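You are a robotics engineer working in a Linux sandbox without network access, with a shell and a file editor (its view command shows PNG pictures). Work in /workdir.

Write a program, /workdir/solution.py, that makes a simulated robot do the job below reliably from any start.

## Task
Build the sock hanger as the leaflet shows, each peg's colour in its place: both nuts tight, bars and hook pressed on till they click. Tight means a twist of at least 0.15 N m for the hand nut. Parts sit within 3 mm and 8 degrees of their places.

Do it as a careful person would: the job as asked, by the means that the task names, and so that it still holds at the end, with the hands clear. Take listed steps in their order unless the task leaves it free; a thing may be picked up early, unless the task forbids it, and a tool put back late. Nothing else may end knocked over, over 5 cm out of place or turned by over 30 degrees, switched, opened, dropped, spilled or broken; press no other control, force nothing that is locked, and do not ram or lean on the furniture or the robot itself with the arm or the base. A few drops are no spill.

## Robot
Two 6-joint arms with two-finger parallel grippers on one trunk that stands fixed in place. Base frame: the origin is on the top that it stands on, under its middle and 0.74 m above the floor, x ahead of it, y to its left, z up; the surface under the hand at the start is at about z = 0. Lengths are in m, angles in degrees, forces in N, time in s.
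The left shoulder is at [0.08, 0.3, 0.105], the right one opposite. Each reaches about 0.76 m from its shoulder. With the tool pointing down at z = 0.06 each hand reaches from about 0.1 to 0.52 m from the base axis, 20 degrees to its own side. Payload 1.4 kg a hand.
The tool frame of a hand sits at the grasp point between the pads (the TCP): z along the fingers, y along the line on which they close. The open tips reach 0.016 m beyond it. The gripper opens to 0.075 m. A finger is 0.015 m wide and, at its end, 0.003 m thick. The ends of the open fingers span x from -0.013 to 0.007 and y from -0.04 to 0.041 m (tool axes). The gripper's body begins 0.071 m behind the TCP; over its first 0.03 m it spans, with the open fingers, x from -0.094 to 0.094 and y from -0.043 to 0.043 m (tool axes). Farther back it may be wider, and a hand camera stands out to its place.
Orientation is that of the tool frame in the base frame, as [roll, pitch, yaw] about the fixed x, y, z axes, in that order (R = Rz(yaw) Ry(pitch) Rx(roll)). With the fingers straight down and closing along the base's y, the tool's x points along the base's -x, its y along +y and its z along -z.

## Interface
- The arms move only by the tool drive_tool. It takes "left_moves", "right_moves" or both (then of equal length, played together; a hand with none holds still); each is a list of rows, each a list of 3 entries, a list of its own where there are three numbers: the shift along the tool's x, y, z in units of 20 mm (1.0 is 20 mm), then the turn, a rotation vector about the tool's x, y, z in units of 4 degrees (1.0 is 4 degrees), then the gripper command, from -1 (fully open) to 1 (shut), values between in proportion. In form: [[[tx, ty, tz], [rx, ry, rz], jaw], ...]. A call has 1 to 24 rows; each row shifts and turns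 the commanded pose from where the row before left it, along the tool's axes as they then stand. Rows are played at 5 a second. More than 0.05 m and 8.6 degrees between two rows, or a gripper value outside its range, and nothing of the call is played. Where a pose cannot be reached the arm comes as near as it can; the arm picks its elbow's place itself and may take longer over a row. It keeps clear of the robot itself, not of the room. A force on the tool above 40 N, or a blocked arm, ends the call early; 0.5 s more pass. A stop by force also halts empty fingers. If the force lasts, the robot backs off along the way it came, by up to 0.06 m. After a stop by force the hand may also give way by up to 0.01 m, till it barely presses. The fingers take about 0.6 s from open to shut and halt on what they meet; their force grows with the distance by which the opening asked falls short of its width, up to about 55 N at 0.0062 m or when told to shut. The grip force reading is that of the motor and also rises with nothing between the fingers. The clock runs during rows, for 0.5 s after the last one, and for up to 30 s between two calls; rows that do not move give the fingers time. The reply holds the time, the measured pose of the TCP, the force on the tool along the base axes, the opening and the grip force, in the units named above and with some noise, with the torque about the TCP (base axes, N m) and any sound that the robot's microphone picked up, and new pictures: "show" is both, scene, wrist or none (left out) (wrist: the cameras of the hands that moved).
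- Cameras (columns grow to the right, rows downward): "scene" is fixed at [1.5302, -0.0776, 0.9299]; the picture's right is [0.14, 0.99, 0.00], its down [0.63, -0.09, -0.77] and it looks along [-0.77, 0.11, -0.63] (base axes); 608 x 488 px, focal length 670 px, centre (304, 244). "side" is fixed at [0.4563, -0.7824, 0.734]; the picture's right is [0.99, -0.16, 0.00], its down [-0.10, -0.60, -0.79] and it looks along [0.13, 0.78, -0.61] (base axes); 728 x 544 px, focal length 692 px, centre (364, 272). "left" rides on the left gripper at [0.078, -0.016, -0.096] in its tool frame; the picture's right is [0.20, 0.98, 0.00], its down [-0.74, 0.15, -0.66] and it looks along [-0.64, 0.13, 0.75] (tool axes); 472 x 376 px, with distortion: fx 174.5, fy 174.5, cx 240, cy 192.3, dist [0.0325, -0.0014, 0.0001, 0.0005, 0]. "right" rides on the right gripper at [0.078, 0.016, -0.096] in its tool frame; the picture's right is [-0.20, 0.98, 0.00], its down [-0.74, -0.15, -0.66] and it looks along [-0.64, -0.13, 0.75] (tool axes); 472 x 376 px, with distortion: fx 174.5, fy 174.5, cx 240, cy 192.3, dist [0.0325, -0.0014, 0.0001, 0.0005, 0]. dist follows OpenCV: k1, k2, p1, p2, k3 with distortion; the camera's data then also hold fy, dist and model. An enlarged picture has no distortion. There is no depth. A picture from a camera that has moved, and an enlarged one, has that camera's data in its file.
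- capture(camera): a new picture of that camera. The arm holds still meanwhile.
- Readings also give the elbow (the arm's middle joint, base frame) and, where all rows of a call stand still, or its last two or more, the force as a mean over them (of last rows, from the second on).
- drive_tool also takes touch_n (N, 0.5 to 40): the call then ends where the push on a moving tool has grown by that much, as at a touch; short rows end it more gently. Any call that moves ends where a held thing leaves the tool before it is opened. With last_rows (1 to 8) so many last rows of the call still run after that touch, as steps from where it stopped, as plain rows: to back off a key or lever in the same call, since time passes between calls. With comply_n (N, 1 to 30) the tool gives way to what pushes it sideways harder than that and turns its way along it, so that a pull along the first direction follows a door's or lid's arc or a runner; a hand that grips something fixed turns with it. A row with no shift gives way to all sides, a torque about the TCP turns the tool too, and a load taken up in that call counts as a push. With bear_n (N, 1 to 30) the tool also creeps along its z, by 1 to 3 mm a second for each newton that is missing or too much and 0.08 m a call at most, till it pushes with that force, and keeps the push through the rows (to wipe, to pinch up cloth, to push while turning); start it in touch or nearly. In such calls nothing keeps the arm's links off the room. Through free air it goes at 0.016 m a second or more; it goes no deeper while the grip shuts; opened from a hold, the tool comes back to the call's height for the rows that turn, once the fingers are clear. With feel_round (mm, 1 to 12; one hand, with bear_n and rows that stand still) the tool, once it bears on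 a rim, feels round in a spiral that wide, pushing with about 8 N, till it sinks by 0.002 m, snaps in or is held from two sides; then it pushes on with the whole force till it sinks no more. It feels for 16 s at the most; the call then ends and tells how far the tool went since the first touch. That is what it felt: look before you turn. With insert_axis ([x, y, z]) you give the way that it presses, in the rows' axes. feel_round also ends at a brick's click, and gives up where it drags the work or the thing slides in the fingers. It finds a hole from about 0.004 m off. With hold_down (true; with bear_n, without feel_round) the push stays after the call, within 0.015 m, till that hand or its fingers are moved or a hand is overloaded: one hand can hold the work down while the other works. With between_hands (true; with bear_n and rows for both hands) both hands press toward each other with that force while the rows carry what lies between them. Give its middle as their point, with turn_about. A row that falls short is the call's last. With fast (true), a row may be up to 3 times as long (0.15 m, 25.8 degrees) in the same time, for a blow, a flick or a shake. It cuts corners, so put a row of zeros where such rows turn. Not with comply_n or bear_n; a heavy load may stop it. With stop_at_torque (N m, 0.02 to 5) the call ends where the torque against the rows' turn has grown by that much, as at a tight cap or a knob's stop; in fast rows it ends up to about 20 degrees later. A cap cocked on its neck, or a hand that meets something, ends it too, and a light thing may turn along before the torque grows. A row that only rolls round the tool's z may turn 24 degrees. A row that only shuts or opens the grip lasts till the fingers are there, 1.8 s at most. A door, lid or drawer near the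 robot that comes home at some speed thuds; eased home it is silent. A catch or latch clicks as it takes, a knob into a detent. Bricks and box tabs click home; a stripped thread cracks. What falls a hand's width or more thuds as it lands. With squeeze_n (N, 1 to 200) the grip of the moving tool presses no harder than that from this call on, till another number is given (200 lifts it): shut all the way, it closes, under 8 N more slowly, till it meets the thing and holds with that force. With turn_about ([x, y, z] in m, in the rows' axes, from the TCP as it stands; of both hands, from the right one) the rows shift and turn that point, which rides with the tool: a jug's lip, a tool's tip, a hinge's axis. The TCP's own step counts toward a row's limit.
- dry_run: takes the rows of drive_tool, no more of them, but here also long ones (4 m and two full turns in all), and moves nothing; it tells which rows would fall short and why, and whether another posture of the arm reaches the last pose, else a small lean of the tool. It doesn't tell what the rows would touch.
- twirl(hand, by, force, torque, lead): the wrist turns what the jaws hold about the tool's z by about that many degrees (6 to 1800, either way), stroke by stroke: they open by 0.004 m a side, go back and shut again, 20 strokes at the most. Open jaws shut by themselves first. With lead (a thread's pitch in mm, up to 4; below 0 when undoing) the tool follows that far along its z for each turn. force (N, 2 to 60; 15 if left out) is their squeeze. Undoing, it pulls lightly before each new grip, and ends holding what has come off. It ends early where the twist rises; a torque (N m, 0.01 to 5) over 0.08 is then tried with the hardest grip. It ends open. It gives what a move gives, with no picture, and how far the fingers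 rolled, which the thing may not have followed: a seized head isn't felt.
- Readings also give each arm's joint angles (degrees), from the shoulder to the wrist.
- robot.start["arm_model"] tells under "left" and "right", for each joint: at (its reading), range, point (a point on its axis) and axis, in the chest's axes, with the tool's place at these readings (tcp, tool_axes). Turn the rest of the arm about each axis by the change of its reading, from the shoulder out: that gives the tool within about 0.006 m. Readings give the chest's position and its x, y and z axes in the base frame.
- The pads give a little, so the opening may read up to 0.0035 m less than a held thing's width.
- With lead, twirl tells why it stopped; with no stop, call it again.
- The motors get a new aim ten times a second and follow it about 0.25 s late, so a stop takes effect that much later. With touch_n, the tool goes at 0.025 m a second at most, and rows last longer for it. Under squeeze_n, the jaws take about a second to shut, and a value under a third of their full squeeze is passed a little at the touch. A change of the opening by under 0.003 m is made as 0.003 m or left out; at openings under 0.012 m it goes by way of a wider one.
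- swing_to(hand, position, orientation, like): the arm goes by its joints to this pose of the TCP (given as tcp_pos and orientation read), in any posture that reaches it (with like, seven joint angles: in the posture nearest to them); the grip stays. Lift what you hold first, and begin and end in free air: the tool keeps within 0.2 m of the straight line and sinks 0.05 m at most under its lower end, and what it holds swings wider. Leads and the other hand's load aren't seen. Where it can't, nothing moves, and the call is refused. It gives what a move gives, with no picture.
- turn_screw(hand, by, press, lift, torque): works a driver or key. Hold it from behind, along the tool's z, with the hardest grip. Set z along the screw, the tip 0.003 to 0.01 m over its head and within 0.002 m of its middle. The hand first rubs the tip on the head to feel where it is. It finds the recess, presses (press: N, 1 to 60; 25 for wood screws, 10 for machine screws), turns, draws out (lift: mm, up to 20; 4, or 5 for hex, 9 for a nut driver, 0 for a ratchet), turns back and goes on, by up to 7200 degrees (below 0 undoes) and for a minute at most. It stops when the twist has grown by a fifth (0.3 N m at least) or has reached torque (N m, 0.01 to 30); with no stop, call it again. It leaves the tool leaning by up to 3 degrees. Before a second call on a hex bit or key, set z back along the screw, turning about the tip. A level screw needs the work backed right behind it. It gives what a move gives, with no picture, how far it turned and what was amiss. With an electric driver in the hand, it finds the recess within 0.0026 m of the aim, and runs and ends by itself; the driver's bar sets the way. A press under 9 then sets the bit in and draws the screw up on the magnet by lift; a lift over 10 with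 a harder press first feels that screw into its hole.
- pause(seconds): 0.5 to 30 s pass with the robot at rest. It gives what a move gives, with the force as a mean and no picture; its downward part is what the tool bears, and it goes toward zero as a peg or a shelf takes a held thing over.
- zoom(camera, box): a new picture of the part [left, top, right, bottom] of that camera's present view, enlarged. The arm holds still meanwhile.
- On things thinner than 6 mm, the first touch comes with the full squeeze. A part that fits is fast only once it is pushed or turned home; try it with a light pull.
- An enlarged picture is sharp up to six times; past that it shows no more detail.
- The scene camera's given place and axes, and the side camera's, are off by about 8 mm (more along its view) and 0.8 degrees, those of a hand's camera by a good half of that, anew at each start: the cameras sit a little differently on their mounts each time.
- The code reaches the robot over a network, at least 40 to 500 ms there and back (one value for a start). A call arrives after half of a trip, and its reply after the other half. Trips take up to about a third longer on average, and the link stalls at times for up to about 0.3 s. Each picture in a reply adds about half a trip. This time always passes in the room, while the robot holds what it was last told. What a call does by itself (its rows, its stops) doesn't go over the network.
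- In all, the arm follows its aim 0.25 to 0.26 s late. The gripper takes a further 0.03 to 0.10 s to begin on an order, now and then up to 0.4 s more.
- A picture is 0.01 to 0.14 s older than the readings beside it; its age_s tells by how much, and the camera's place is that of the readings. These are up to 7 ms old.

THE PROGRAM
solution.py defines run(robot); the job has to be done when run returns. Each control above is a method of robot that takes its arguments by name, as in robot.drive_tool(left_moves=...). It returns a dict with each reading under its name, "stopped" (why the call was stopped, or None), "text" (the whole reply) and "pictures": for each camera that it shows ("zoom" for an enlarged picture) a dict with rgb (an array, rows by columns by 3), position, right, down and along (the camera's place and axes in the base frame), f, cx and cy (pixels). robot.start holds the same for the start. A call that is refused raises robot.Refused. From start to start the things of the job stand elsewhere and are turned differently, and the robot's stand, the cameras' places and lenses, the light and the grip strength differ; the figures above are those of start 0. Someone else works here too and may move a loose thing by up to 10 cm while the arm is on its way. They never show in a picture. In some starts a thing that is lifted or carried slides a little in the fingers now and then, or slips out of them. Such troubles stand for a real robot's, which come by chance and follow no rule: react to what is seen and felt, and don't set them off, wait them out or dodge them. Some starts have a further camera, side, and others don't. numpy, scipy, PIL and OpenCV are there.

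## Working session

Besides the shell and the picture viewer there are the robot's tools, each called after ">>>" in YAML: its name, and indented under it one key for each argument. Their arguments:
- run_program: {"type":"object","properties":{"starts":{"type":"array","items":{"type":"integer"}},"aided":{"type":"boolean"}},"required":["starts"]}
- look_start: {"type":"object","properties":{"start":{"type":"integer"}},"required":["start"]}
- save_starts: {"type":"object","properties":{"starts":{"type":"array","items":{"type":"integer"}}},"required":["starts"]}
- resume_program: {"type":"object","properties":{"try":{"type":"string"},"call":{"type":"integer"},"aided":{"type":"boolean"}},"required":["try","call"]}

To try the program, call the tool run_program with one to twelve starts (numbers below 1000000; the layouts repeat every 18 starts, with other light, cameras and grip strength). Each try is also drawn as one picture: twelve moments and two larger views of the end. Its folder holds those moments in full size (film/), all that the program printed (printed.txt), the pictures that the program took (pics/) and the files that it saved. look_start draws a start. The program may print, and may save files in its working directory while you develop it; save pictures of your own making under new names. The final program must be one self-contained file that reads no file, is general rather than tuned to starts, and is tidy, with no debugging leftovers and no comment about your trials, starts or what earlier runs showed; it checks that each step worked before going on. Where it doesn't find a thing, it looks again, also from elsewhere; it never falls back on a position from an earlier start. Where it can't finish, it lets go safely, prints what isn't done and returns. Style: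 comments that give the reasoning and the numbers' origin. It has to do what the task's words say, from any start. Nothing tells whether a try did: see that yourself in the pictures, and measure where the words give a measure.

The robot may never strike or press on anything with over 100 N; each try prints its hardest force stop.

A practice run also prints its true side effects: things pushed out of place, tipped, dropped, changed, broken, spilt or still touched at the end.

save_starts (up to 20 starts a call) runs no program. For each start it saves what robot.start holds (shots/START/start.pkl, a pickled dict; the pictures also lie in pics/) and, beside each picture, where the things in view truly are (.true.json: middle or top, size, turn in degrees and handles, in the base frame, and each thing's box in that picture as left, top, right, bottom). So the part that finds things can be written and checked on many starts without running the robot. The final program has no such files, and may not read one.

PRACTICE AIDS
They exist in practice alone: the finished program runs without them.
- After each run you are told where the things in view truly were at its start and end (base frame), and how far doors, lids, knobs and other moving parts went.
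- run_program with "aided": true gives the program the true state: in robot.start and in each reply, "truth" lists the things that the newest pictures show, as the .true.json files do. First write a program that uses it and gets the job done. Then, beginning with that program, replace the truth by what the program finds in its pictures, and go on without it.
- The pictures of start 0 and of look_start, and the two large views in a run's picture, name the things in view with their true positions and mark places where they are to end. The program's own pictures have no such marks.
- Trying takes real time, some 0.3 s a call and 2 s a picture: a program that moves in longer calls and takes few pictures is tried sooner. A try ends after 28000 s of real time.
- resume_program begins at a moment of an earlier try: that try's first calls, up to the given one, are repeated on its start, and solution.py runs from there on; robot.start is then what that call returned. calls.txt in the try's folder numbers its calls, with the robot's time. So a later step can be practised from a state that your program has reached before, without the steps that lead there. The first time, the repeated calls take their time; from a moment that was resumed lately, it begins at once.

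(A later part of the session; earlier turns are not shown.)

```bash
cd /workdir && sed -n '/checkpoint staged/,$p' runs/038_start5/trace.txt | cut -c1-200 | head -24; echo ======; sed -n '/checkpoint staged/,$p' runs/038_start9/trace.txt | cut -c1-200 | sed -n '24,62p'
```

```text
[70 104s] checkpoint staged
[70 104s] cpu 1
[74 112s] fit 128 0.40/499 right:44.2,6.3 cpu0.2
[77 116s] fit 129 0.75/588 right:28.1,2.6 cpu0.1
[77 116s] plan bar 3.1 51 [('right', [223.0, -1.0, 20.0], (56, 89)), ('right', [-135.0, 0.0, 91.0], (56, 89))]
[79 118s] fit 130 0.76/285 right:18.6,1.9 bar:4.3,1.5(0.36/36) cpu0.1
[81 120s] fit 131 0.63/253 right:6.8,0.8 cpu0.1
[82 121s]   grip [-0.54 -0.41  0.41]
[87 127s] fit 132 0.50/906 right:2.0,0.8 cam:4.7,0.1 bar:4.7,6.3(0.20/188) spine:0.5,0.6(0.70/244) cpu0.3
[89 127s] fit 133 0.51/891 right:2.1,0.8 cam:4.7,0.1 bar:7.1,4.4(0.17/198) spine:0.7,0.5(0.71/235) cpu0.3
[89 127s] TROUBLE the bar is not seen in the hand
[93 133s] fit 134 0.88/808 right:12.2,1.4 cam:2.1,0.0 bar:3.4,0.2(0.74/207) cpu0.2
[98 138s] fit 135 0.91/935 right:2.3,0.8 cam:0.8,0.0 bar:1.7,0.2(0.94/175) cpu0.1
[98 138s] bar [-0.98 -1.36 -0.   -0.    0.   -0.25] spine [ 0.  0. -0.  0.  0.  0.]
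[98 138s] plan bar 3.1 48 [('right', [224.0, 1.0, 20.0], (56, 88)), ('right', [-135.0, 0.0, 91.0], (56, 89))]
[100 139s] fit 136 0.89/242 right:3.1,0.5 bar:0.3,0.2(0.97/35) cpu0.1
[102 140s] fit 137 0.69/259 right:4.7,0.7 cpu0.1
[103 142s]   grip [ 0.3  -0.57 -0.12]
[108 148s] fit 138 0.50/925 right:2.0,0.5 cam:4.7,0.1 bar:3.1,1.9(0.26/194) spine:0.4,0.9(0.67/248) cpu0.3
[110 148s] fit 139 0.53/885 right:2.1,0.4 cam:4.7,0.1 bar:19.4,7.2(0.26/186) spine:0.3,0.8(0.70/228) cpu0.3
[110 148s] TROUBLE the bar is not seen in the hand
[114 154s] fit 140 0.91/796 right:8.1,1.0 cam:0.8,0.0 bar:1.2,0.3(0.88/206) cpu0.2
[119 159s] fit 141 0.92/951 right:1.5,0.4 cam:0.8,0.0 bar:1.7,0.0(0.94/181) cpu0.1
[119 159s] bar [ 0.05  1.67 -0.   -0.    0.    0.03] spine [ 0.  0. -0.  0.  0.  0.]
======
[115 209s] fit 140 0.95/1114 right:1.3,0.1 cam:0.3,0.0 bar:0.4,2.8(0.98/152) spine:0.0,0.0(0.93/276) cpu0.2
[115 209s]   over [-0.11 -0.68  5.94] aside [0. 0.] roll 0.4
[118 212s] fit 141 0.94/591 right:0.9,0.2 cam:0.3,0.0 bar:0.3,0.9(0.98/161) spine:0.6,0.1(0.94/278) cpu0.1
[118 212s]   peck [ 1.61  2.51 -0.87] seen [1.65 2.74 0.16] [ 0.92  1.07 -0.02] base [-0.26 -0.06 -0.55  0.06 -0.05 -0.  ]
[119 215s]   over [-0.36 -4.28  2.09] aside [-0.99 -1.65] roll 0.4
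[122 216s] fit 142 0.94/581 right:0.6,0.2 cam:0.5,0.0 bar:0.4,0.7(0.96/156) spine:0.2,0.1(0.95/283) cpu0.1
[122 216s]   peck [-1.07  0.61 -0.33] seen [-1.2   0.62  0.11] [1.05 0.64 0.16] base [-0.11  0.   -0.15  0.06 -0.02 -0.01]
[123 219s]   over [-0.9  -4.17  3.09] aside [-0.39 -1.96] roll 0.4
[126 221s] fit 143 0.96/574 right:1.0,0.2 cam:0.7,0.0 bar:0.2,0.9(0.96/161) spine:0.3,0.1(0.97/261) cpu0.1
[126 221s]   peck [ 1.01 -0.65 -1.49] seen [-0.27 -0.38 -1.5 ] [0.49 0.62 0.03] base [ 0.15 -0.01  0.22  0.07  0.   -0.  ]
[127 224s]   over [-0.88 -2.91  6.04] aside [-0.28 -1.8 ] roll 0.4
[130 225s] fit 144 0.92/569 right:0.9,0.4 cam:0.4,0.0 bar:0.5,0.7(0.96/159) spine:0.2,0.0(0.88/260) cpu0.1
[130 225s]   peck [ 1.    0.01 -0.9 ] seen [-0.06  0.12 -4.28] [ 0.56  0.77 -0.17] base [ 0.02 -0.01  0.21  0.02 -0.05  0.  ]
[134 230s] fit 145 0.94/1262 right:0.9,0.1 cam:0.4,0.0 bar:1.0,1.4(0.96/179) spine:0.3,0.1(0.91/265) cpu0.3
[134 230s] bar [ 0.14  0.07  1.01 -0.34  1.3  -0.46] spine [-0.21 -0.53 -0.06  0.42  0.05  0.02]
[134 230s] plan bar 3.8 82 [('right', [307.0, 0.0, 20.0], (56, 90)), ('right', [80.0, -1.0, 91.0], (56, 90))]
[136 236s] fit 146 0.83/251 right:1.4,0.4 bar:2.4,0.2(1.00/10) cpu0.1
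[138 238s] fit 147 0.86/166 right:1.2,0.4 cpu0.0
[142 244s]   grip [0.34 0.33 0.83]
[147 251s] fit 148 0.94/911 right:1.3,0.2 cam:0.5,0.0 bar:2.8,2.7(0.94/201) spine:0.2,0.2(0.94/358) cpu0.2
[150 254s] fit 149 0.94/909 right:0.5,0.1 cam:0.2,0.0 bar:0.2,0.1(0.95/199) spine:0.1,0.0(0.95/363) cpu0.2
[150 254s]   over [-1.14 -1.99  9.16] aside [0. 0.] roll 0.5
[153 256s] fit 150 0.95/563 right:0.5,0.4 cam:1.1,0.0 bar:0.6,0.4(0.96/196) spine:0.8,0.5(0.94/361) cpu0.1
[153 256s]   peck [ 0.88  1.63 -2.52] seen [ 0.1   0.58 -1.96] [-1.03  0.21 -0.08] base [-0.23  0.02 -0.82 -0.46  0.08 -0.02]
[157 261s] fit 151 0.90/917 right:1.4,0.2 cam:0.6,0.0 bar:11.6,5.5(0.80/153) spine:0.3,0.1(0.91/314) cpu0.2
[157 261s] bar [ -2.09  -0.32 -11.44   1.68  -2.9   -4.35] spine [-0.16 -0.44 -0.01  0.42  0.06  0.02]
[157 261s] plan bar 2.3 26 [('right', [82.0, -0.0, 76.0], (46, 89)), ('right', [80.0, -0.0, 91.0], (47, 90))]
[159 265s] fit 152 0.82/352 right:0.3,0.1 spine:0.3,0.4(0.92/143) cpu0.1
[159 265s] TROUBLE the bar is not where it was
[162 269s] fit 153 0.94/568 cam:2.7,0.0 cpu0.1
[163 269s] fit 154 0.91/690 cam:1.3,0.0 cpu0.1
[163 269s] fit 155 0.21/179 bar:3.0,0.9(0.21/179) cpu0.0
[163 269s] fit 156 0.93/182 bar:3.9,0.6(0.93/182) cpu0.0
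[163 269s] fit 157 0.93/184 bar:4.6,1.5(0.93/184) cpu0.0
[163 269s] fit 158 0.93/182 bar:3.7,2.4(0.93/182) cpu0.0
[163 269s] fit 159 0.32/148 bar:4.0,1.0(0.32/148) cpu0.0
[163 269s] fit 160 0.29/148 bar:5.8,1.0(0.29/148) cpu0.0
[163 269s] fit 161 0.30/149 bar:3.8,1.9(0.30/149) cpu0.0
[163 269s] fit 162 0.31/151 bar:4.6,2.2(0.31/151) cpu0.0
```

```bash
cd /workdir && wc -l src/* && ls dev
```

```text
    92 src/10_math.py
   133 src/20_shape.py
   298 src/30_vision.py
    91 src/40_kinematics.py
   132 src/50_things.py
   284 src/60_arm.py
   167 src/70_cell.py
   416 src/75_finding.py
   448 src/80_handling.py
   214 src/85_job.py
  2275 total
an17.py
an5.py
ba.pkl
ba.py
ba0.py
ba2.pkl
ba2.py
build.sh
calls.py
e10.py
e11.py
e12.py
e13.py
e14.py
e15.py
e16.py
e17.py
e18.py
e19.py
e2.py
e20.py
e21.py
e22.py
e23.py
e24.py
e25.py
e26.py
e27.py
e28.py
e3.py
e4.py
e5.py
e6.py
e7.py
e8.py
e9.py
env.py
explib.py
feas.py
fing.pkl
fing0.py
fing1.py
gba.py
hooks.py
jlog.py
kin0.py
leaf.py
leaf2.py
leaflets.pkl
lg.py
mock.py
model.py
montage.py
off.py
replay.py
sim.py
sv.py
t1.py
t10.py
t11.py
t12.py
t2.py
t3.py
t4.py
t5.py
t6.py
t7.py
t8.py
t9.py
tr.sh
tri.py
xlib.py
```

```bash
cd /workdir && cat src/10_math.py src/20_shape.py src/30_vision.py
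```

```text
import contextlib
import itertools
import math

import cv2
import numpy as np
from scipy.linalg import block_diag
from scipy.spatial.transform import Rotation

MM = 0.001
DEG = math.pi / 180
UP = np.array([0.0, 0.0, 1.0])


# ---------------------------------------------------------------- poses

def pose(rot=None, pos=None):
    out = np.eye(4)
    if rot is not None:
        out[:3, :3] = rot
    if pos is not None:
        out[:3, 3] = pos
    return out


def shift(x=0.0, y=0.0, z=0.0):
    return pose(pos=(x, y, z))


def inv(T):
    return pose(T[:3, :3].T, -T[:3, :3].T @ T[:3, 3])


def apply(T, points):
    return np.asarray(points, float) @ T[:3, :3].T + T[:3, 3]


def rot_exp(vector):
    return cv2.Rodrigues(np.asarray(vector, float))[0]


def rot_log(rot):
    return Rotation.from_matrix(rot).as_rotvec()


def rot_x(angle):
    return rot_exp((angle, 0, 0))


def rot_y(angle):
    return rot_exp((0, angle, 0))


def rot_z(angle):
    return rot_exp((0, 0, angle))


def step_pose(T, step):
    """T shifted by step[:3] and turned by step[3:], both along its own axes."""
    return T @ pose(rot_exp(step[3:]), step[:3])


def pose_step(A, B):
    """The step that step_pose needs to get from A to B."""
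    D = inv(A) @ B
    return np.r_[D[:3, 3], rot_log(D[:3, :3])]


def blend(A, B, part):
    return step_pose(A, part * pose_step(A, B))


def yaw_of(T):
    return math.atan2(T[1, 0], T[0, 0])


def lean_of(T):
    return math.acos(min(1.0, T[2, 2]))


def wrap(angle, period=2 * math.pi):
    return (angle + period / 2) % period - period / 2


def unit(vectors):
    return vectors / np.maximum(np.linalg.norm(vectors, axis=-1, keepdims=True), 1e-12)


def spread(shift_mm, turn_deg):
    """Covariance of a pose from standard deviations (one number, or one per axis)."""
    return np.diag(np.r_[np.broadcast_to(shift_mm, 3) * MM, np.broadcast_to(turn_deg, 3) * DEG] ** 2)


# ---------------------------------------------------------------- shapes

# Surface colours as the cameras show them in even light (RGB).
PAINT = {'mat': (69, 70, 74), 'table': (195, 192, 184), 'white': (215, 215, 218),
         'teal': (45, 145, 145), 'wood': (165, 122, 72), 'orange': (215, 130, 45),
         'brass': (170, 135, 40), 'grey': (126, 129, 136), 'blue': (40, 95, 190),
         'yellow': (195, 168, 40), 'red': (180, 42, 46), 'black': (26, 26, 27),
         'steel': (105, 105, 108), 'hole': (35, 25, 20), 'paper': (205, 203, 200),
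         'clear': (0, 0, 0)}  # clear things are in the arms' way, but hide nothing
PAINTS = list(PAINT)


class Solid:
    """A convex piece between two like polygons, with its edges rounded by `r`.
    `lines` says which edges are looked for in pictures: all, the outline or none."""

    def __init__(self, low, high, paint, r=0.0, lines='all'):
        low, high = np.asarray(low, float), np.asarray(high, float)
        n, nxt = len(low), np.roll(np.arange(len(low)), -1)
        self.corners = np.r_[low, high]
        middle = self.corners.mean(0)
        normals = unit(np.r_[np.cross(high[nxt] - low, high - low[nxt]),
                             [np.cross(ring - middle, ring[nxt] - middle).sum(0) for ring in (low, high)]])
        centres = np.r_[(low + low[nxt] + high + high[nxt]) / 4, [low.mean(0), high.mean(0)]]
        normals *= np.sign(np.sum(normals * (centres - middle), 1))[:, None]
        self.planes = np.c_[normals, (self.corners @ normals.T).max(0) + r]
        sides = normals[:n]
        self.a, self.b = np.r_[low, high, low[nxt]], np.r_[low[nxt], high[nxt], high[nxt]]
        self.n1 = np.r_[sides, sides, sides]
        self.n2 = np.r_[np.tile(normals[n], (n, 1)), np.tile(normals[n + 1], (n, 1)), sides[nxt]]
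        self.ball = np.r_[middle, np.linalg.norm(self.corners - middle, axis=1).max() + r]
        self.paint, self.r, self.lines = PAINTS.index(paint), r, lines


def oblong(x, y, z):
    return [(x[0], y[0], z), (x[1], y[0], z), (x[1], y[1], z), (x[0], y[1], z)]


def about(middle, width):
    return middle - width / 2, middle + width / 2


def box(x, y, z, paint, r=0.0, lines='all'):
    """A box over the given ranges (mm)."""
    x, y, z = (np.array([min(span) + r, max(span) - r]) * MM for span in (x, y, z))
    return Solid(oblong(x, y, z[0]), oblong(x, y, z[1]), paint, r * MM, lines)


def taper(x0, y0, z0, x1, y1, z1, paint, lines='all'):
    """A piece that runs from one oblong to another (mm)."""
    return Solid(np.array(oblong(x0, y0, z0)) * MM, np.array(oblong(x1, y1, z1)) * MM, paint, 0.0, lines)


def rod(a, b, radius, paint, end_radius=None, sides=20, lines='all'):
    """A round piece from point a to point b (mm)."""
    a, b = np.array(a, float), np.array(b, float)
    axis = unit(b - a)
    e1 = unit(np.cross(axis, (0.0, 1.0, 0.0) if abs(axis[1]) < 0.9 else (1.0, 0.0, 0.0)))
    angles = np.arange(sides) * 2 * math.pi / sides
    ring = np.outer(np.cos(angles), e1) + np.outer(np.sin(angles), np.cross(axis, e1))
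    ring *= 2 / (1 + math.cos(math.pi / sides))
    return Solid((a + radius * ring) * MM, (b + (end_radius or radius) * ring) * MM, paint, 0.0, lines)


class Shape:
    """Solids gathered into arrays, for casting rays, measuring gaps and drawing edges."""

    def __init__(self, solids):
        self.solids = solids
        most = max(len(s.planes) for s in solids)
        self.planes = np.array([s.planes[np.arange(most) % len(s.planes)] for s in solids])
        self.balls = np.array([s.ball for s in solids])
        self.paints = np.array([s.paint for s in solids])
        self.a, self.b, self.n1, self.n2 = (np.concatenate([getattr(s, key) for s in solids])
                                            for key in ('a', 'b', 'n1', 'n2'))
        self.owner = np.concatenate([np.full(len(s.a), i) for i, s in enumerate(solids)])
        self.r = np.array([s.r for s in solids])[self.owner]
        lines = np.array([s.lines for s in solids])[self.owner]
        self.drawn = lines != 'none'
        self.sharp = (lines == 'all') & (np.sum(self.n1 * self.n2, 1) < math.cos(35 * DEG))
        self.corners = np.concatenate([s.corners for s in solids])
        self.low, self.high = self.corners.min(0) - self.r.max(), self.corners.max(0) + self.r.max()
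        self.middle, self.radius = (self.low + self.high) / 2, np.linalg.norm(self.high - self.low) / 2

    def cast(self, origin, rays, skip=None):
        """Distance to, and paint of, the first solid on each unit ray (inf and -1 for none)."""
        to_ball = self.balls[:, :3] - origin
        along = rays @ to_ball.T
        near = (np.sum(to_ball ** 2, 1) - along ** 2 < self.balls[:, 3] ** 2) & (along > -self.balls[:, 3])
        near &= self.paints != PAINTS.index('clear')
        if skip is not None:
            near[np.arange(len(rays)), skip] = False
        ray, solid = np.nonzero(near)
        room = (self.planes[:, :, 3] - self.planes[:, :, :3] @ origin)[solid]
        rate = np.einsum('kpi,ki->kp', self.planes[solid, :, :3], rays[ray])
        at = room / np.where(np.abs(rate) < 1e-9, 1e-9, rate)
        enter = np.where(rate <= -1e-9, at, -np.inf).max(1)
        hit = (enter < np.where(rate > -1e-9, at, np.inf).min(1)) & (enter > 0)
        order = np.argsort(-enter[hit])
        distance, paint = np.full(len(rays), np.inf), np.full(len(rays), -1)
        distance[ray[hit][order]] = enter[hit][order]
        paint[ray[hit][order]] = self.paints[solid[hit][order]]
        return distance, paint

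    def gap(self, points, reach=0.05):
        """Distance of each point from the shape, somewhat short near corners; `reach` at most."""
        flat = points.reshape(-1, 3)
        out = np.full(len(flat), reach)
        close = np.nonzero(np.all((flat > self.low - reach) & (flat < self.high + reach), 1))[0]
        flat = flat[close].T
        for solid in self.solids if len(close) else ():
            out[close] = np.minimum(out[close], (solid.planes[:, :3] @ flat - solid.planes[:, 3:]).max(0))
        return out.reshape(points.shape[:-1])

    def skin(self, spacing):
        """Points on the surface, about `spacing` apart, the corners among them."""
        points = []
        for solid in self.solids:
            low, high = np.split(solid.corners, 2)
            count = int(np.linalg.norm(high - low, axis=1).max() / spacing) + 2
            rings = [low + t * (high - low) for t in np.linspace(0, 1, count)]
            for cap in (low, high):
                count = int(np.linalg.norm(cap - cap.mean(0), axis=1).max() / spacing) + 2
                rings += [cap.mean(0) + t * (cap - cap.mean(0)) for t in np.linspace(0, 1, count)[:-1]]
            for ring in rings:
                for a, b in zip(ring, np.roll(ring, 1, 0)):
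                    points.append(np.linspace(a, b, int(np.linalg.norm(b - a) / spacing) + 1, endpoint=False))
        points = np.concatenate(points)
        points = points[np.argsort(-np.linalg.norm(points - self.middle, axis=1))]
        points = points[self.gap(points) > -self.r.max() - 0.5 * MM]
        return points[np.unique(np.floor(points / (0.8 * spacing)), axis=0, return_index=True)[1]]


# ---------------------------------------------------------------- fitting shapes to pictures

class Frame:
    """A pose that is known only so well (cov), perhaps riding on another frame."""

    def __init__(self, T, cov=None, parent=None, shape=None, name=''):
        self.T, self.cov, self.parent, self.shape, self.name = T, cov, parent, shape, name

    def world(self):
        return self.T if self.parent is None else self.parent.world() @ self.T

    def chain(self):
        return [self] + (self.parent.chain() if self.parent else [])


ROOM = Frame(np.eye(4))


def colour_features(rgb):
    """Log brightness and two chroma values; shading changes only the first."""
    rgb = np.asarray(rgb, np.float32) + 14  # the offset keeps the grain of dark areas small
    total = rgb.sum(-1)
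    return np.stack([0.5 * np.log(total), 2.2 * (rgb[..., 0] - rgb[..., 2]) / total,
                     1.3 * (2 * rgb[..., 1] - rgb[..., 0] - rgb[..., 2]) / total], -1)


PAINT_FEATURES = colour_features(list(PAINT.values()))


def camera_pose(picture):
    axes = np.array([picture['right'], picture['down'], picture['along']], float).T
    return pose(Rotation.from_matrix(axes).as_matrix(), picture['position'])


class View:
    """A picture without distortion, and the frame of the camera that took it."""

    def __init__(self, picture, eye):
        self.rgb, self.eye = np.asarray(picture['rgb']), eye
        self.f, self.centre = picture['f'], np.array([picture['cx'], picture['cy']]) - 0.5
        self.size = np.array(self.rgb.shape[1::-1])
        self.blurred, self.shades = {}, []

    def features(self, blur):
        if blur not in self.blurred:
            self.blurred[blur] = colour_features(cv2.GaussianBlur(self.rgb.astype(np.float32), (0, 0), blur))
        return self.blurred[blur]

    def pixels(self, points):
        local = apply(inv(self.eye.world()), points)
        return self.centre + self.f * local[..., :2] / np.maximum(local[..., 2:], 1e-3)

    def rays(self, pixels):
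        flat = (np.asarray(pixels, float) - self.centre) / self.f
        return unit(np.concatenate([flat, np.ones_like(flat[..., :1])], -1)) @ self.eye.world()[:3, :3].T

    def shows(self, body):
        """Whether the ball round a body reaches into the picture."""
        x, y, z = apply(inv(self.eye.world()) @ body.world(), body.shape.middle)
        low, high = -self.centre / self.f, (self.size - self.centre) / self.f
        inside = np.r_[(x, y) - low * z, high * z - (x, y)] / np.hypot(1, np.r_[low, high])
        return min(inside.min(), z) > -body.shape.radius

    def on_level(self, pixels, height):
        rays, origin = self.rays(pixels), self.eye.world()[:3, 3]
        return origin + rays * (height - origin[2]) / rays[..., 2:]


def first_hits(bodies, origin, rays, own=None, skip=None):
    distance, paint = np.full(len(rays), np.inf), np.full(len(rays), -1)
    for body in bodies:
        T = body.world()
        start = (origin - T[:3, 3]) @ T[:3, :3]
        to_middle = T[:3, :3] @ (body.shape.middle - start)
        beside = to_middle @ to_middle - np.maximum(rays @ to_middle, 0) ** 2
        near = np.nonzero(beside < body.shape.radius ** 2)[0]
        if len(near):
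            d, p = body.shape.cast(start, rays[near] @ T[:3, :3], skip[near] if body is own else None)
            paint[near], distance[near] = np.where(d < distance[near], p, paint[near]), np.minimum(d, distance[near])
    return distance, paint


class Outline:
    """Points along those edges of a body that a view should show, with the colour step
    that is to be expected across each."""

    def __init__(self, view, body, scene, spacing):
        self.view, self.body = view, body
        shape, to_body = body.shape, inv(body.world()) @ view.eye.world()
        eye, to_cam = to_body[:3, 3], inv(to_body)
        sight = (shape.a + shape.b) / 2 - eye
        front1, front2 = np.sum(shape.n1 * sight, 1) < 0, np.sum(shape.n2 * sight, 1) < 0
        edges = np.nonzero(shape.drawn & ((front1 != front2) | (front1 & shape.sharp)))[0]
        a, b = apply(to_cam, shape.a[edges]), apply(to_cam, shape.b[edges])

        # Cut the edges to the field of view, then space the points evenly in the picture.
        low, high = (4 - view.centre) / view.f, (view.size - 5 - view.centre) / view.f
        walls = np.array([[1, 0, -low[0]], [-1, 0, high[0]], [0, 1, -low[1]], [0, -1, high[1]], [0, 0, 1]]).T
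        room_a, room_b = (p @ walls - [0, 0, 0, 0, 0.015] for p in (a, b))
        cut = room_a / np.where(room_a == room_b, 1e-12, room_a - room_b)
        t0, t1 = np.where(room_a < 0, cut, 0).max(1), np.where(room_b < 0, cut, 1).min(1)
        keep = (t0 < t1) & ~((room_a < 0) & (room_b < 0)).any(1)
        edges, a, b, t0, t1 = edges[keep], a[keep], b[keep], t0[keep], t1[keep]
        a, b = a + t0[:, None] * (b - a), a + t1[:, None] * (b - a)
        length = view.f * np.linalg.norm(a[:, :2] / a[:, 2:] - b[:, :2] / b[:, 2:], axis=1)
        count = np.floor(length / spacing + (edges * 0.618) % 1).astype(int)
        which = np.repeat(np.arange(len(edges)), count)
        s = (np.arange(len(which)) - np.repeat(np.cumsum(count) - count, count) + 0.5) / count[which]
        s = s * a[which, 2] / (s * a[which, 2] + (1 - s) * b[which, 2])
        edge, t = edges[which], t0[which] + s * (t1 - t0)[which]

        # A rounded edge shows where the line of sight grazes it; a crease shows at its crest.
        run = shape.b[edge] - shape.a[edge]
        core = shape.a[edge] + t[:, None] * run
        crest = unit(shape.n1[edge] + shape.n2[edge])
        out = unit(np.cross(run, core - eye))
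        out *= np.where(np.sum(out * crest, 1) < 0, -1, 1)[:, None]
        rim = (front1 != front2)[edge]
        bulge = np.where(rim[:, None], out, crest)
        local = core + shape.r[edge, None] * bulge
        sight = (local - eye) @ body.world()[:3, :3].T
        distance = np.linalg.norm(sight, axis=1)
        behind, paint = first_hits(scene, view.eye.world()[:3, 3], unit(sight), body, shape.owner[edge])
        own = shape.paints[shape.owner[edge]]
        slack = 0.8 * MM + 1.5 * shape.r[edge]
        seen = (behind > distance - slack) & ~((behind < distance + slack) & (paint == own))

        # Shading can reverse a small step in brightness, but hardly a large one, nor one in hue.
        step = np.where((rim & (paint >= 0))[:, None], PAINT_FEATURES[paint] - PAINT_FEATURES[own], 0)
        step[:, 1:] = np.where((rim & (paint < 0))[:, None], -PAINT_FEATURES[own, 1:], step[:, 1:])
        hued = np.linalg.norm(step[:, 1:], axis=1) > 0.3
        step[:, 0] *= np.where(hued, 0.2, np.abs(step[:, 0]) > 0.3)
        step[~hued, 1:] = 0
        self.step = unit(step)[seen]
        self.plain = (rim & (paint != own))[seen]
        self.local, self.edge, self.t, self.bulge = local[seen], edge[seen], t[seen], bulge[seen]
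        normal = (out @ to_cam[:3, :3].T)[seen]
        self.normal = unit(normal[:, :2])
        self.start = view.pixels(apply(body.world(), self.local))

    def offsets(self):
        """How far each point lies outside the place where it was drawn (pixels)."""
        return np.sum((self.view.pixels(apply(self.body.world(), self.local)) - self.start) * self.normal, 1)

    def gradient(self):
        """The change of the offsets as the points move along the base axes."""
        eye = self.view.eye.world()
        cam = apply(inv(eye) @ self.body.world(), self.local)
        rate = np.c_[self.normal, -np.sum(self.normal * cam[:, :2], 1) / cam[:, 2]] * self.view.f / cam[:, 2:]
        return rate @ eye[:3, :3].T

    def jacobian(self, free):
        points, rate = apply(self.body.world(), self.local), self.gradient()
        out = np.zeros((len(points), 6 * len(free)))
        for i, frame in enumerate(free):
            sign = (frame in self.body.chain()) - (frame in self.view.eye.chain())
            if sign:
                T = frame.world()
                out[:, 6 * i:6 * i + 6] = sign * np.c_[rate @ T[:3, :3], np.cross(points - T[:3, 3], rate) @ T[:3, :3]]
        return out

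    def profile(self, steps, pitch, blur):
        """How much the picture looks like each point's edge, at `steps` places to either side."""
        along = np.arange(-steps - 1, steps + 2) * pitch
        total = 0
        for aside in (-1.5, 0.0, 1.5):
            at = (self.start + aside * pitch * self.normal[:, ::-1] * (1, -1))[:, None] + along[:, None] * self.normal[:, None]
            total = total + cv2.remap(self.view.features(blur), at.astype(np.float32), None, cv2.INTER_LINEAR,
                                      borderMode=cv2.BORDER_REPLICATE)
        slope = (total[:, 2:] - total[:, :-2]) * (blur + 0.7) / (6 * pitch)
        size = np.linalg.norm(slope, axis=2)
        agree = np.einsum('nsk,nk->ns', slope, self.step)
        known = self.step.any(1)[:, None]
        return np.where(known, np.clip(agree, 0, None) * 0.6 + 0.4 * size * (agree > 0), 0.6 * size)


def edge_score(strength):
    return strength / (strength + 0.04)  # a slope of 0.04 is a faint edge, some four times the grain


def edge_peaks(strength, pitch, most=4):
    """Places (pixels) and strengths of the best few edges in each profile."""
    mid, before, after = strength[:, 1:-1], strength[:, :-2], strength[:, 2:]
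    peak = np.where((mid > before) & (mid >= after) & (mid > 0.012), mid, 0)
    best = np.argsort(-peak, 1)[:, :most]
    mid, before, after, peak = (np.take_along_axis(v, best, 1) for v in (mid, before, after, peak))
    fine = 0.5 * (before - after) / np.minimum(before - 2 * mid + after, -1e-9)
    return (best + 1 - strength.shape[1] // 2 + np.clip(fine, -0.5, 0.5)) * pitch, peak


class Fit:
    """Moves the free frames, within their uncertainty, till the bodies' edges lie on edges
    in the views. `scene` is all that can hide them or lie behind them."""

    NOISE = 1.2  # pixels; more than an edge's scatter, since neighbouring points err alike

    def __init__(self, views, bodies, scene, free):
        self.views, self.bodies, self.scene, self.free = views, bodies, scene, free
        self.priors = [frame.T.copy() for frame in free]
        self.prior_cov = np.zeros((6 * len(free),) * 2)
        for i, frame in enumerate(free):
            self.prior_cov[6 * i:6 * i + 6, 6 * i:6 * i + 6] = frame.cov
        self.prior_info = np.linalg.inv(self.prior_cov)
        self.cov, self.outlines, self.matched = self.prior_cov, [], {}
        self.random = np.random.default_rng(0)

    def draw(self, spacing):
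        drawn = []
        for view in self.views:
            scene = [body for body in self.scene + view.shades if view.shows(body)]
            drawn += [Outline(view, body, scene, spacing) for body in self.bodies if body in scene]
        self.outlines = [o for o in drawn if len(o.local)]
        return bool(self.outlines)

    def strayed(self):
        return np.concatenate([pose_step(prior, frame.T) for prior, frame in zip(self.priors, self.free)])

    def move(self, step):
        for i, frame in enumerate(self.free):
            frame.T = step_pose(frame.T, step[6 * i:6 * i + 6])

    def jacobian(self):
        return np.concatenate([o.jacobian(self.free) for o in self.outlines])

    def search(self, scale):
        """Tries many poses at random and closes in on the best; this gets past wrong edges
        that would trap the refinement. Returns how widely it looked (pixels)."""
        if not self.draw(9):
            return 0.0
        J, cov = self.jacobian(), self.prior_cov * scale ** 2
        width = float(np.clip(3 * np.percentile(np.sqrt(np.sum(J @ cov * J, 1)), 80), 4, 90))
        pitch = max(1.0, width / 24)
        steps = int(width / pitch) + 2
        strength = np.concatenate([o.profile(steps, pitch, round(max(1.0, 0.7 * pitch), 1)) for o in self.outlines])
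        some = self.random.permutation(len(J))[:500]
        J, score = (J[some] / pitch).astype(np.float32), edge_score(strength[some]).astype(np.float32)
        score -= score.mean(1, keepdims=True)
        score[:, [0, -1]] = 0
        mean, strayed, rows = np.zeros(len(cov)), self.strayed(), np.arange(len(J)) * score.shape[1]
        for soften in (3.0, 2.2, 1.6, 1.2, 0.9, 0.6, 0.4):
            soft = cv2.GaussianBlur(score, (2 * int(3 * soften) + 3, 1), soften).ravel()
            trials = mean + self.random.standard_normal((1200, len(cov))) @ np.linalg.cholesky(cov).T
            at = np.clip(trials.astype(np.float32) @ J.T + steps + 0.5, 0, 2 * steps).astype(np.int32)
            far = np.sum((trials + strayed) @ self.prior_info * (trials + strayed), 1)
            best = trials[np.argsort(0.1 * far - soft[at + rows].sum(1))[:40]]
            mean, cov = best[:15].mean(0), 1.2 * np.cov(best.T) + 0.08 * cov
        self.move(mean)
        return width

    def refine(self, widths):
        """Least squares on the nearest likely edges, with an ever narrower idea of near."""
        if not self.draw(6):
            return
        steps = int(2.5 * widths[0]) + 2
        place, strength = edge_peaks(np.concatenate([o.profile(steps, 1.0, 0.9) for o in self.outlines]), 1.0)
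        merit = edge_score(strength) * np.sqrt(strength / np.maximum(strength[:, :1], 1e-9))
        rows = np.arange(len(place))
        for width in widths:
            J = self.jacobian()
            miss = place - np.concatenate([o.offsets() for o in self.outlines])[:, None]
            likely = merit * np.exp(-0.5 * (miss / width) ** 2)
            pick = likely.argmax(1)
            miss, weight = miss[rows, pick], likely[rows, pick] / self.NOISE ** 2
            self.cov = np.linalg.inv(J.T * weight @ J + self.prior_info)
            self.move(self.cov @ (J.T @ (weight * miss) - self.prior_info @ self.strayed()))
        self.miss, self.weight = miss, weight
        found = np.split((np.abs(miss) < 1.5) & (strength[rows, pick] > 0.02),
                         np.cumsum([len(o.local) for o in self.outlines])[:-1])
        self.matched = {(o.view, o.body): hit[o.plain] for o, hit in zip(self.outlines, found)}

    def solve(self, search=True):
        scale = 1.0
        while search and self.search(scale) > 14 and scale > 0.05:
            scale *= 0.35
        self.refine((4, 3, 2.5, 2))
        self.refine((2, 1.5, 1.2, 1, 1))
        return self

    def support(self, body=None, view=None):
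        """Which share of the expected outline was found, and how many points that is of."""
        hits = [hit for (v, b), hit in self.matched.items() if body in (None, b) and view in (None, v)]
        hits = np.concatenate(hits) if hits else np.zeros(0)
        return (float(hits.mean()) if len(hits) else 0.0), len(hits)

    def shows(self, body, least=0.4):
        """Whether enough of a body's outline was found; the fewer its points, the less they tell against it."""
        support, count = self.support(body)
        return support > least - 1 / math.sqrt(count + 1)

    def cov_of(self, frame):
        i = 6 * self.free.index(frame)
        return self.cov[i:i + 6, i:i + 6]

    def undo(self):
        for frame, prior in zip(self.free, self.priors):
            frame.T = prior.copy()
```

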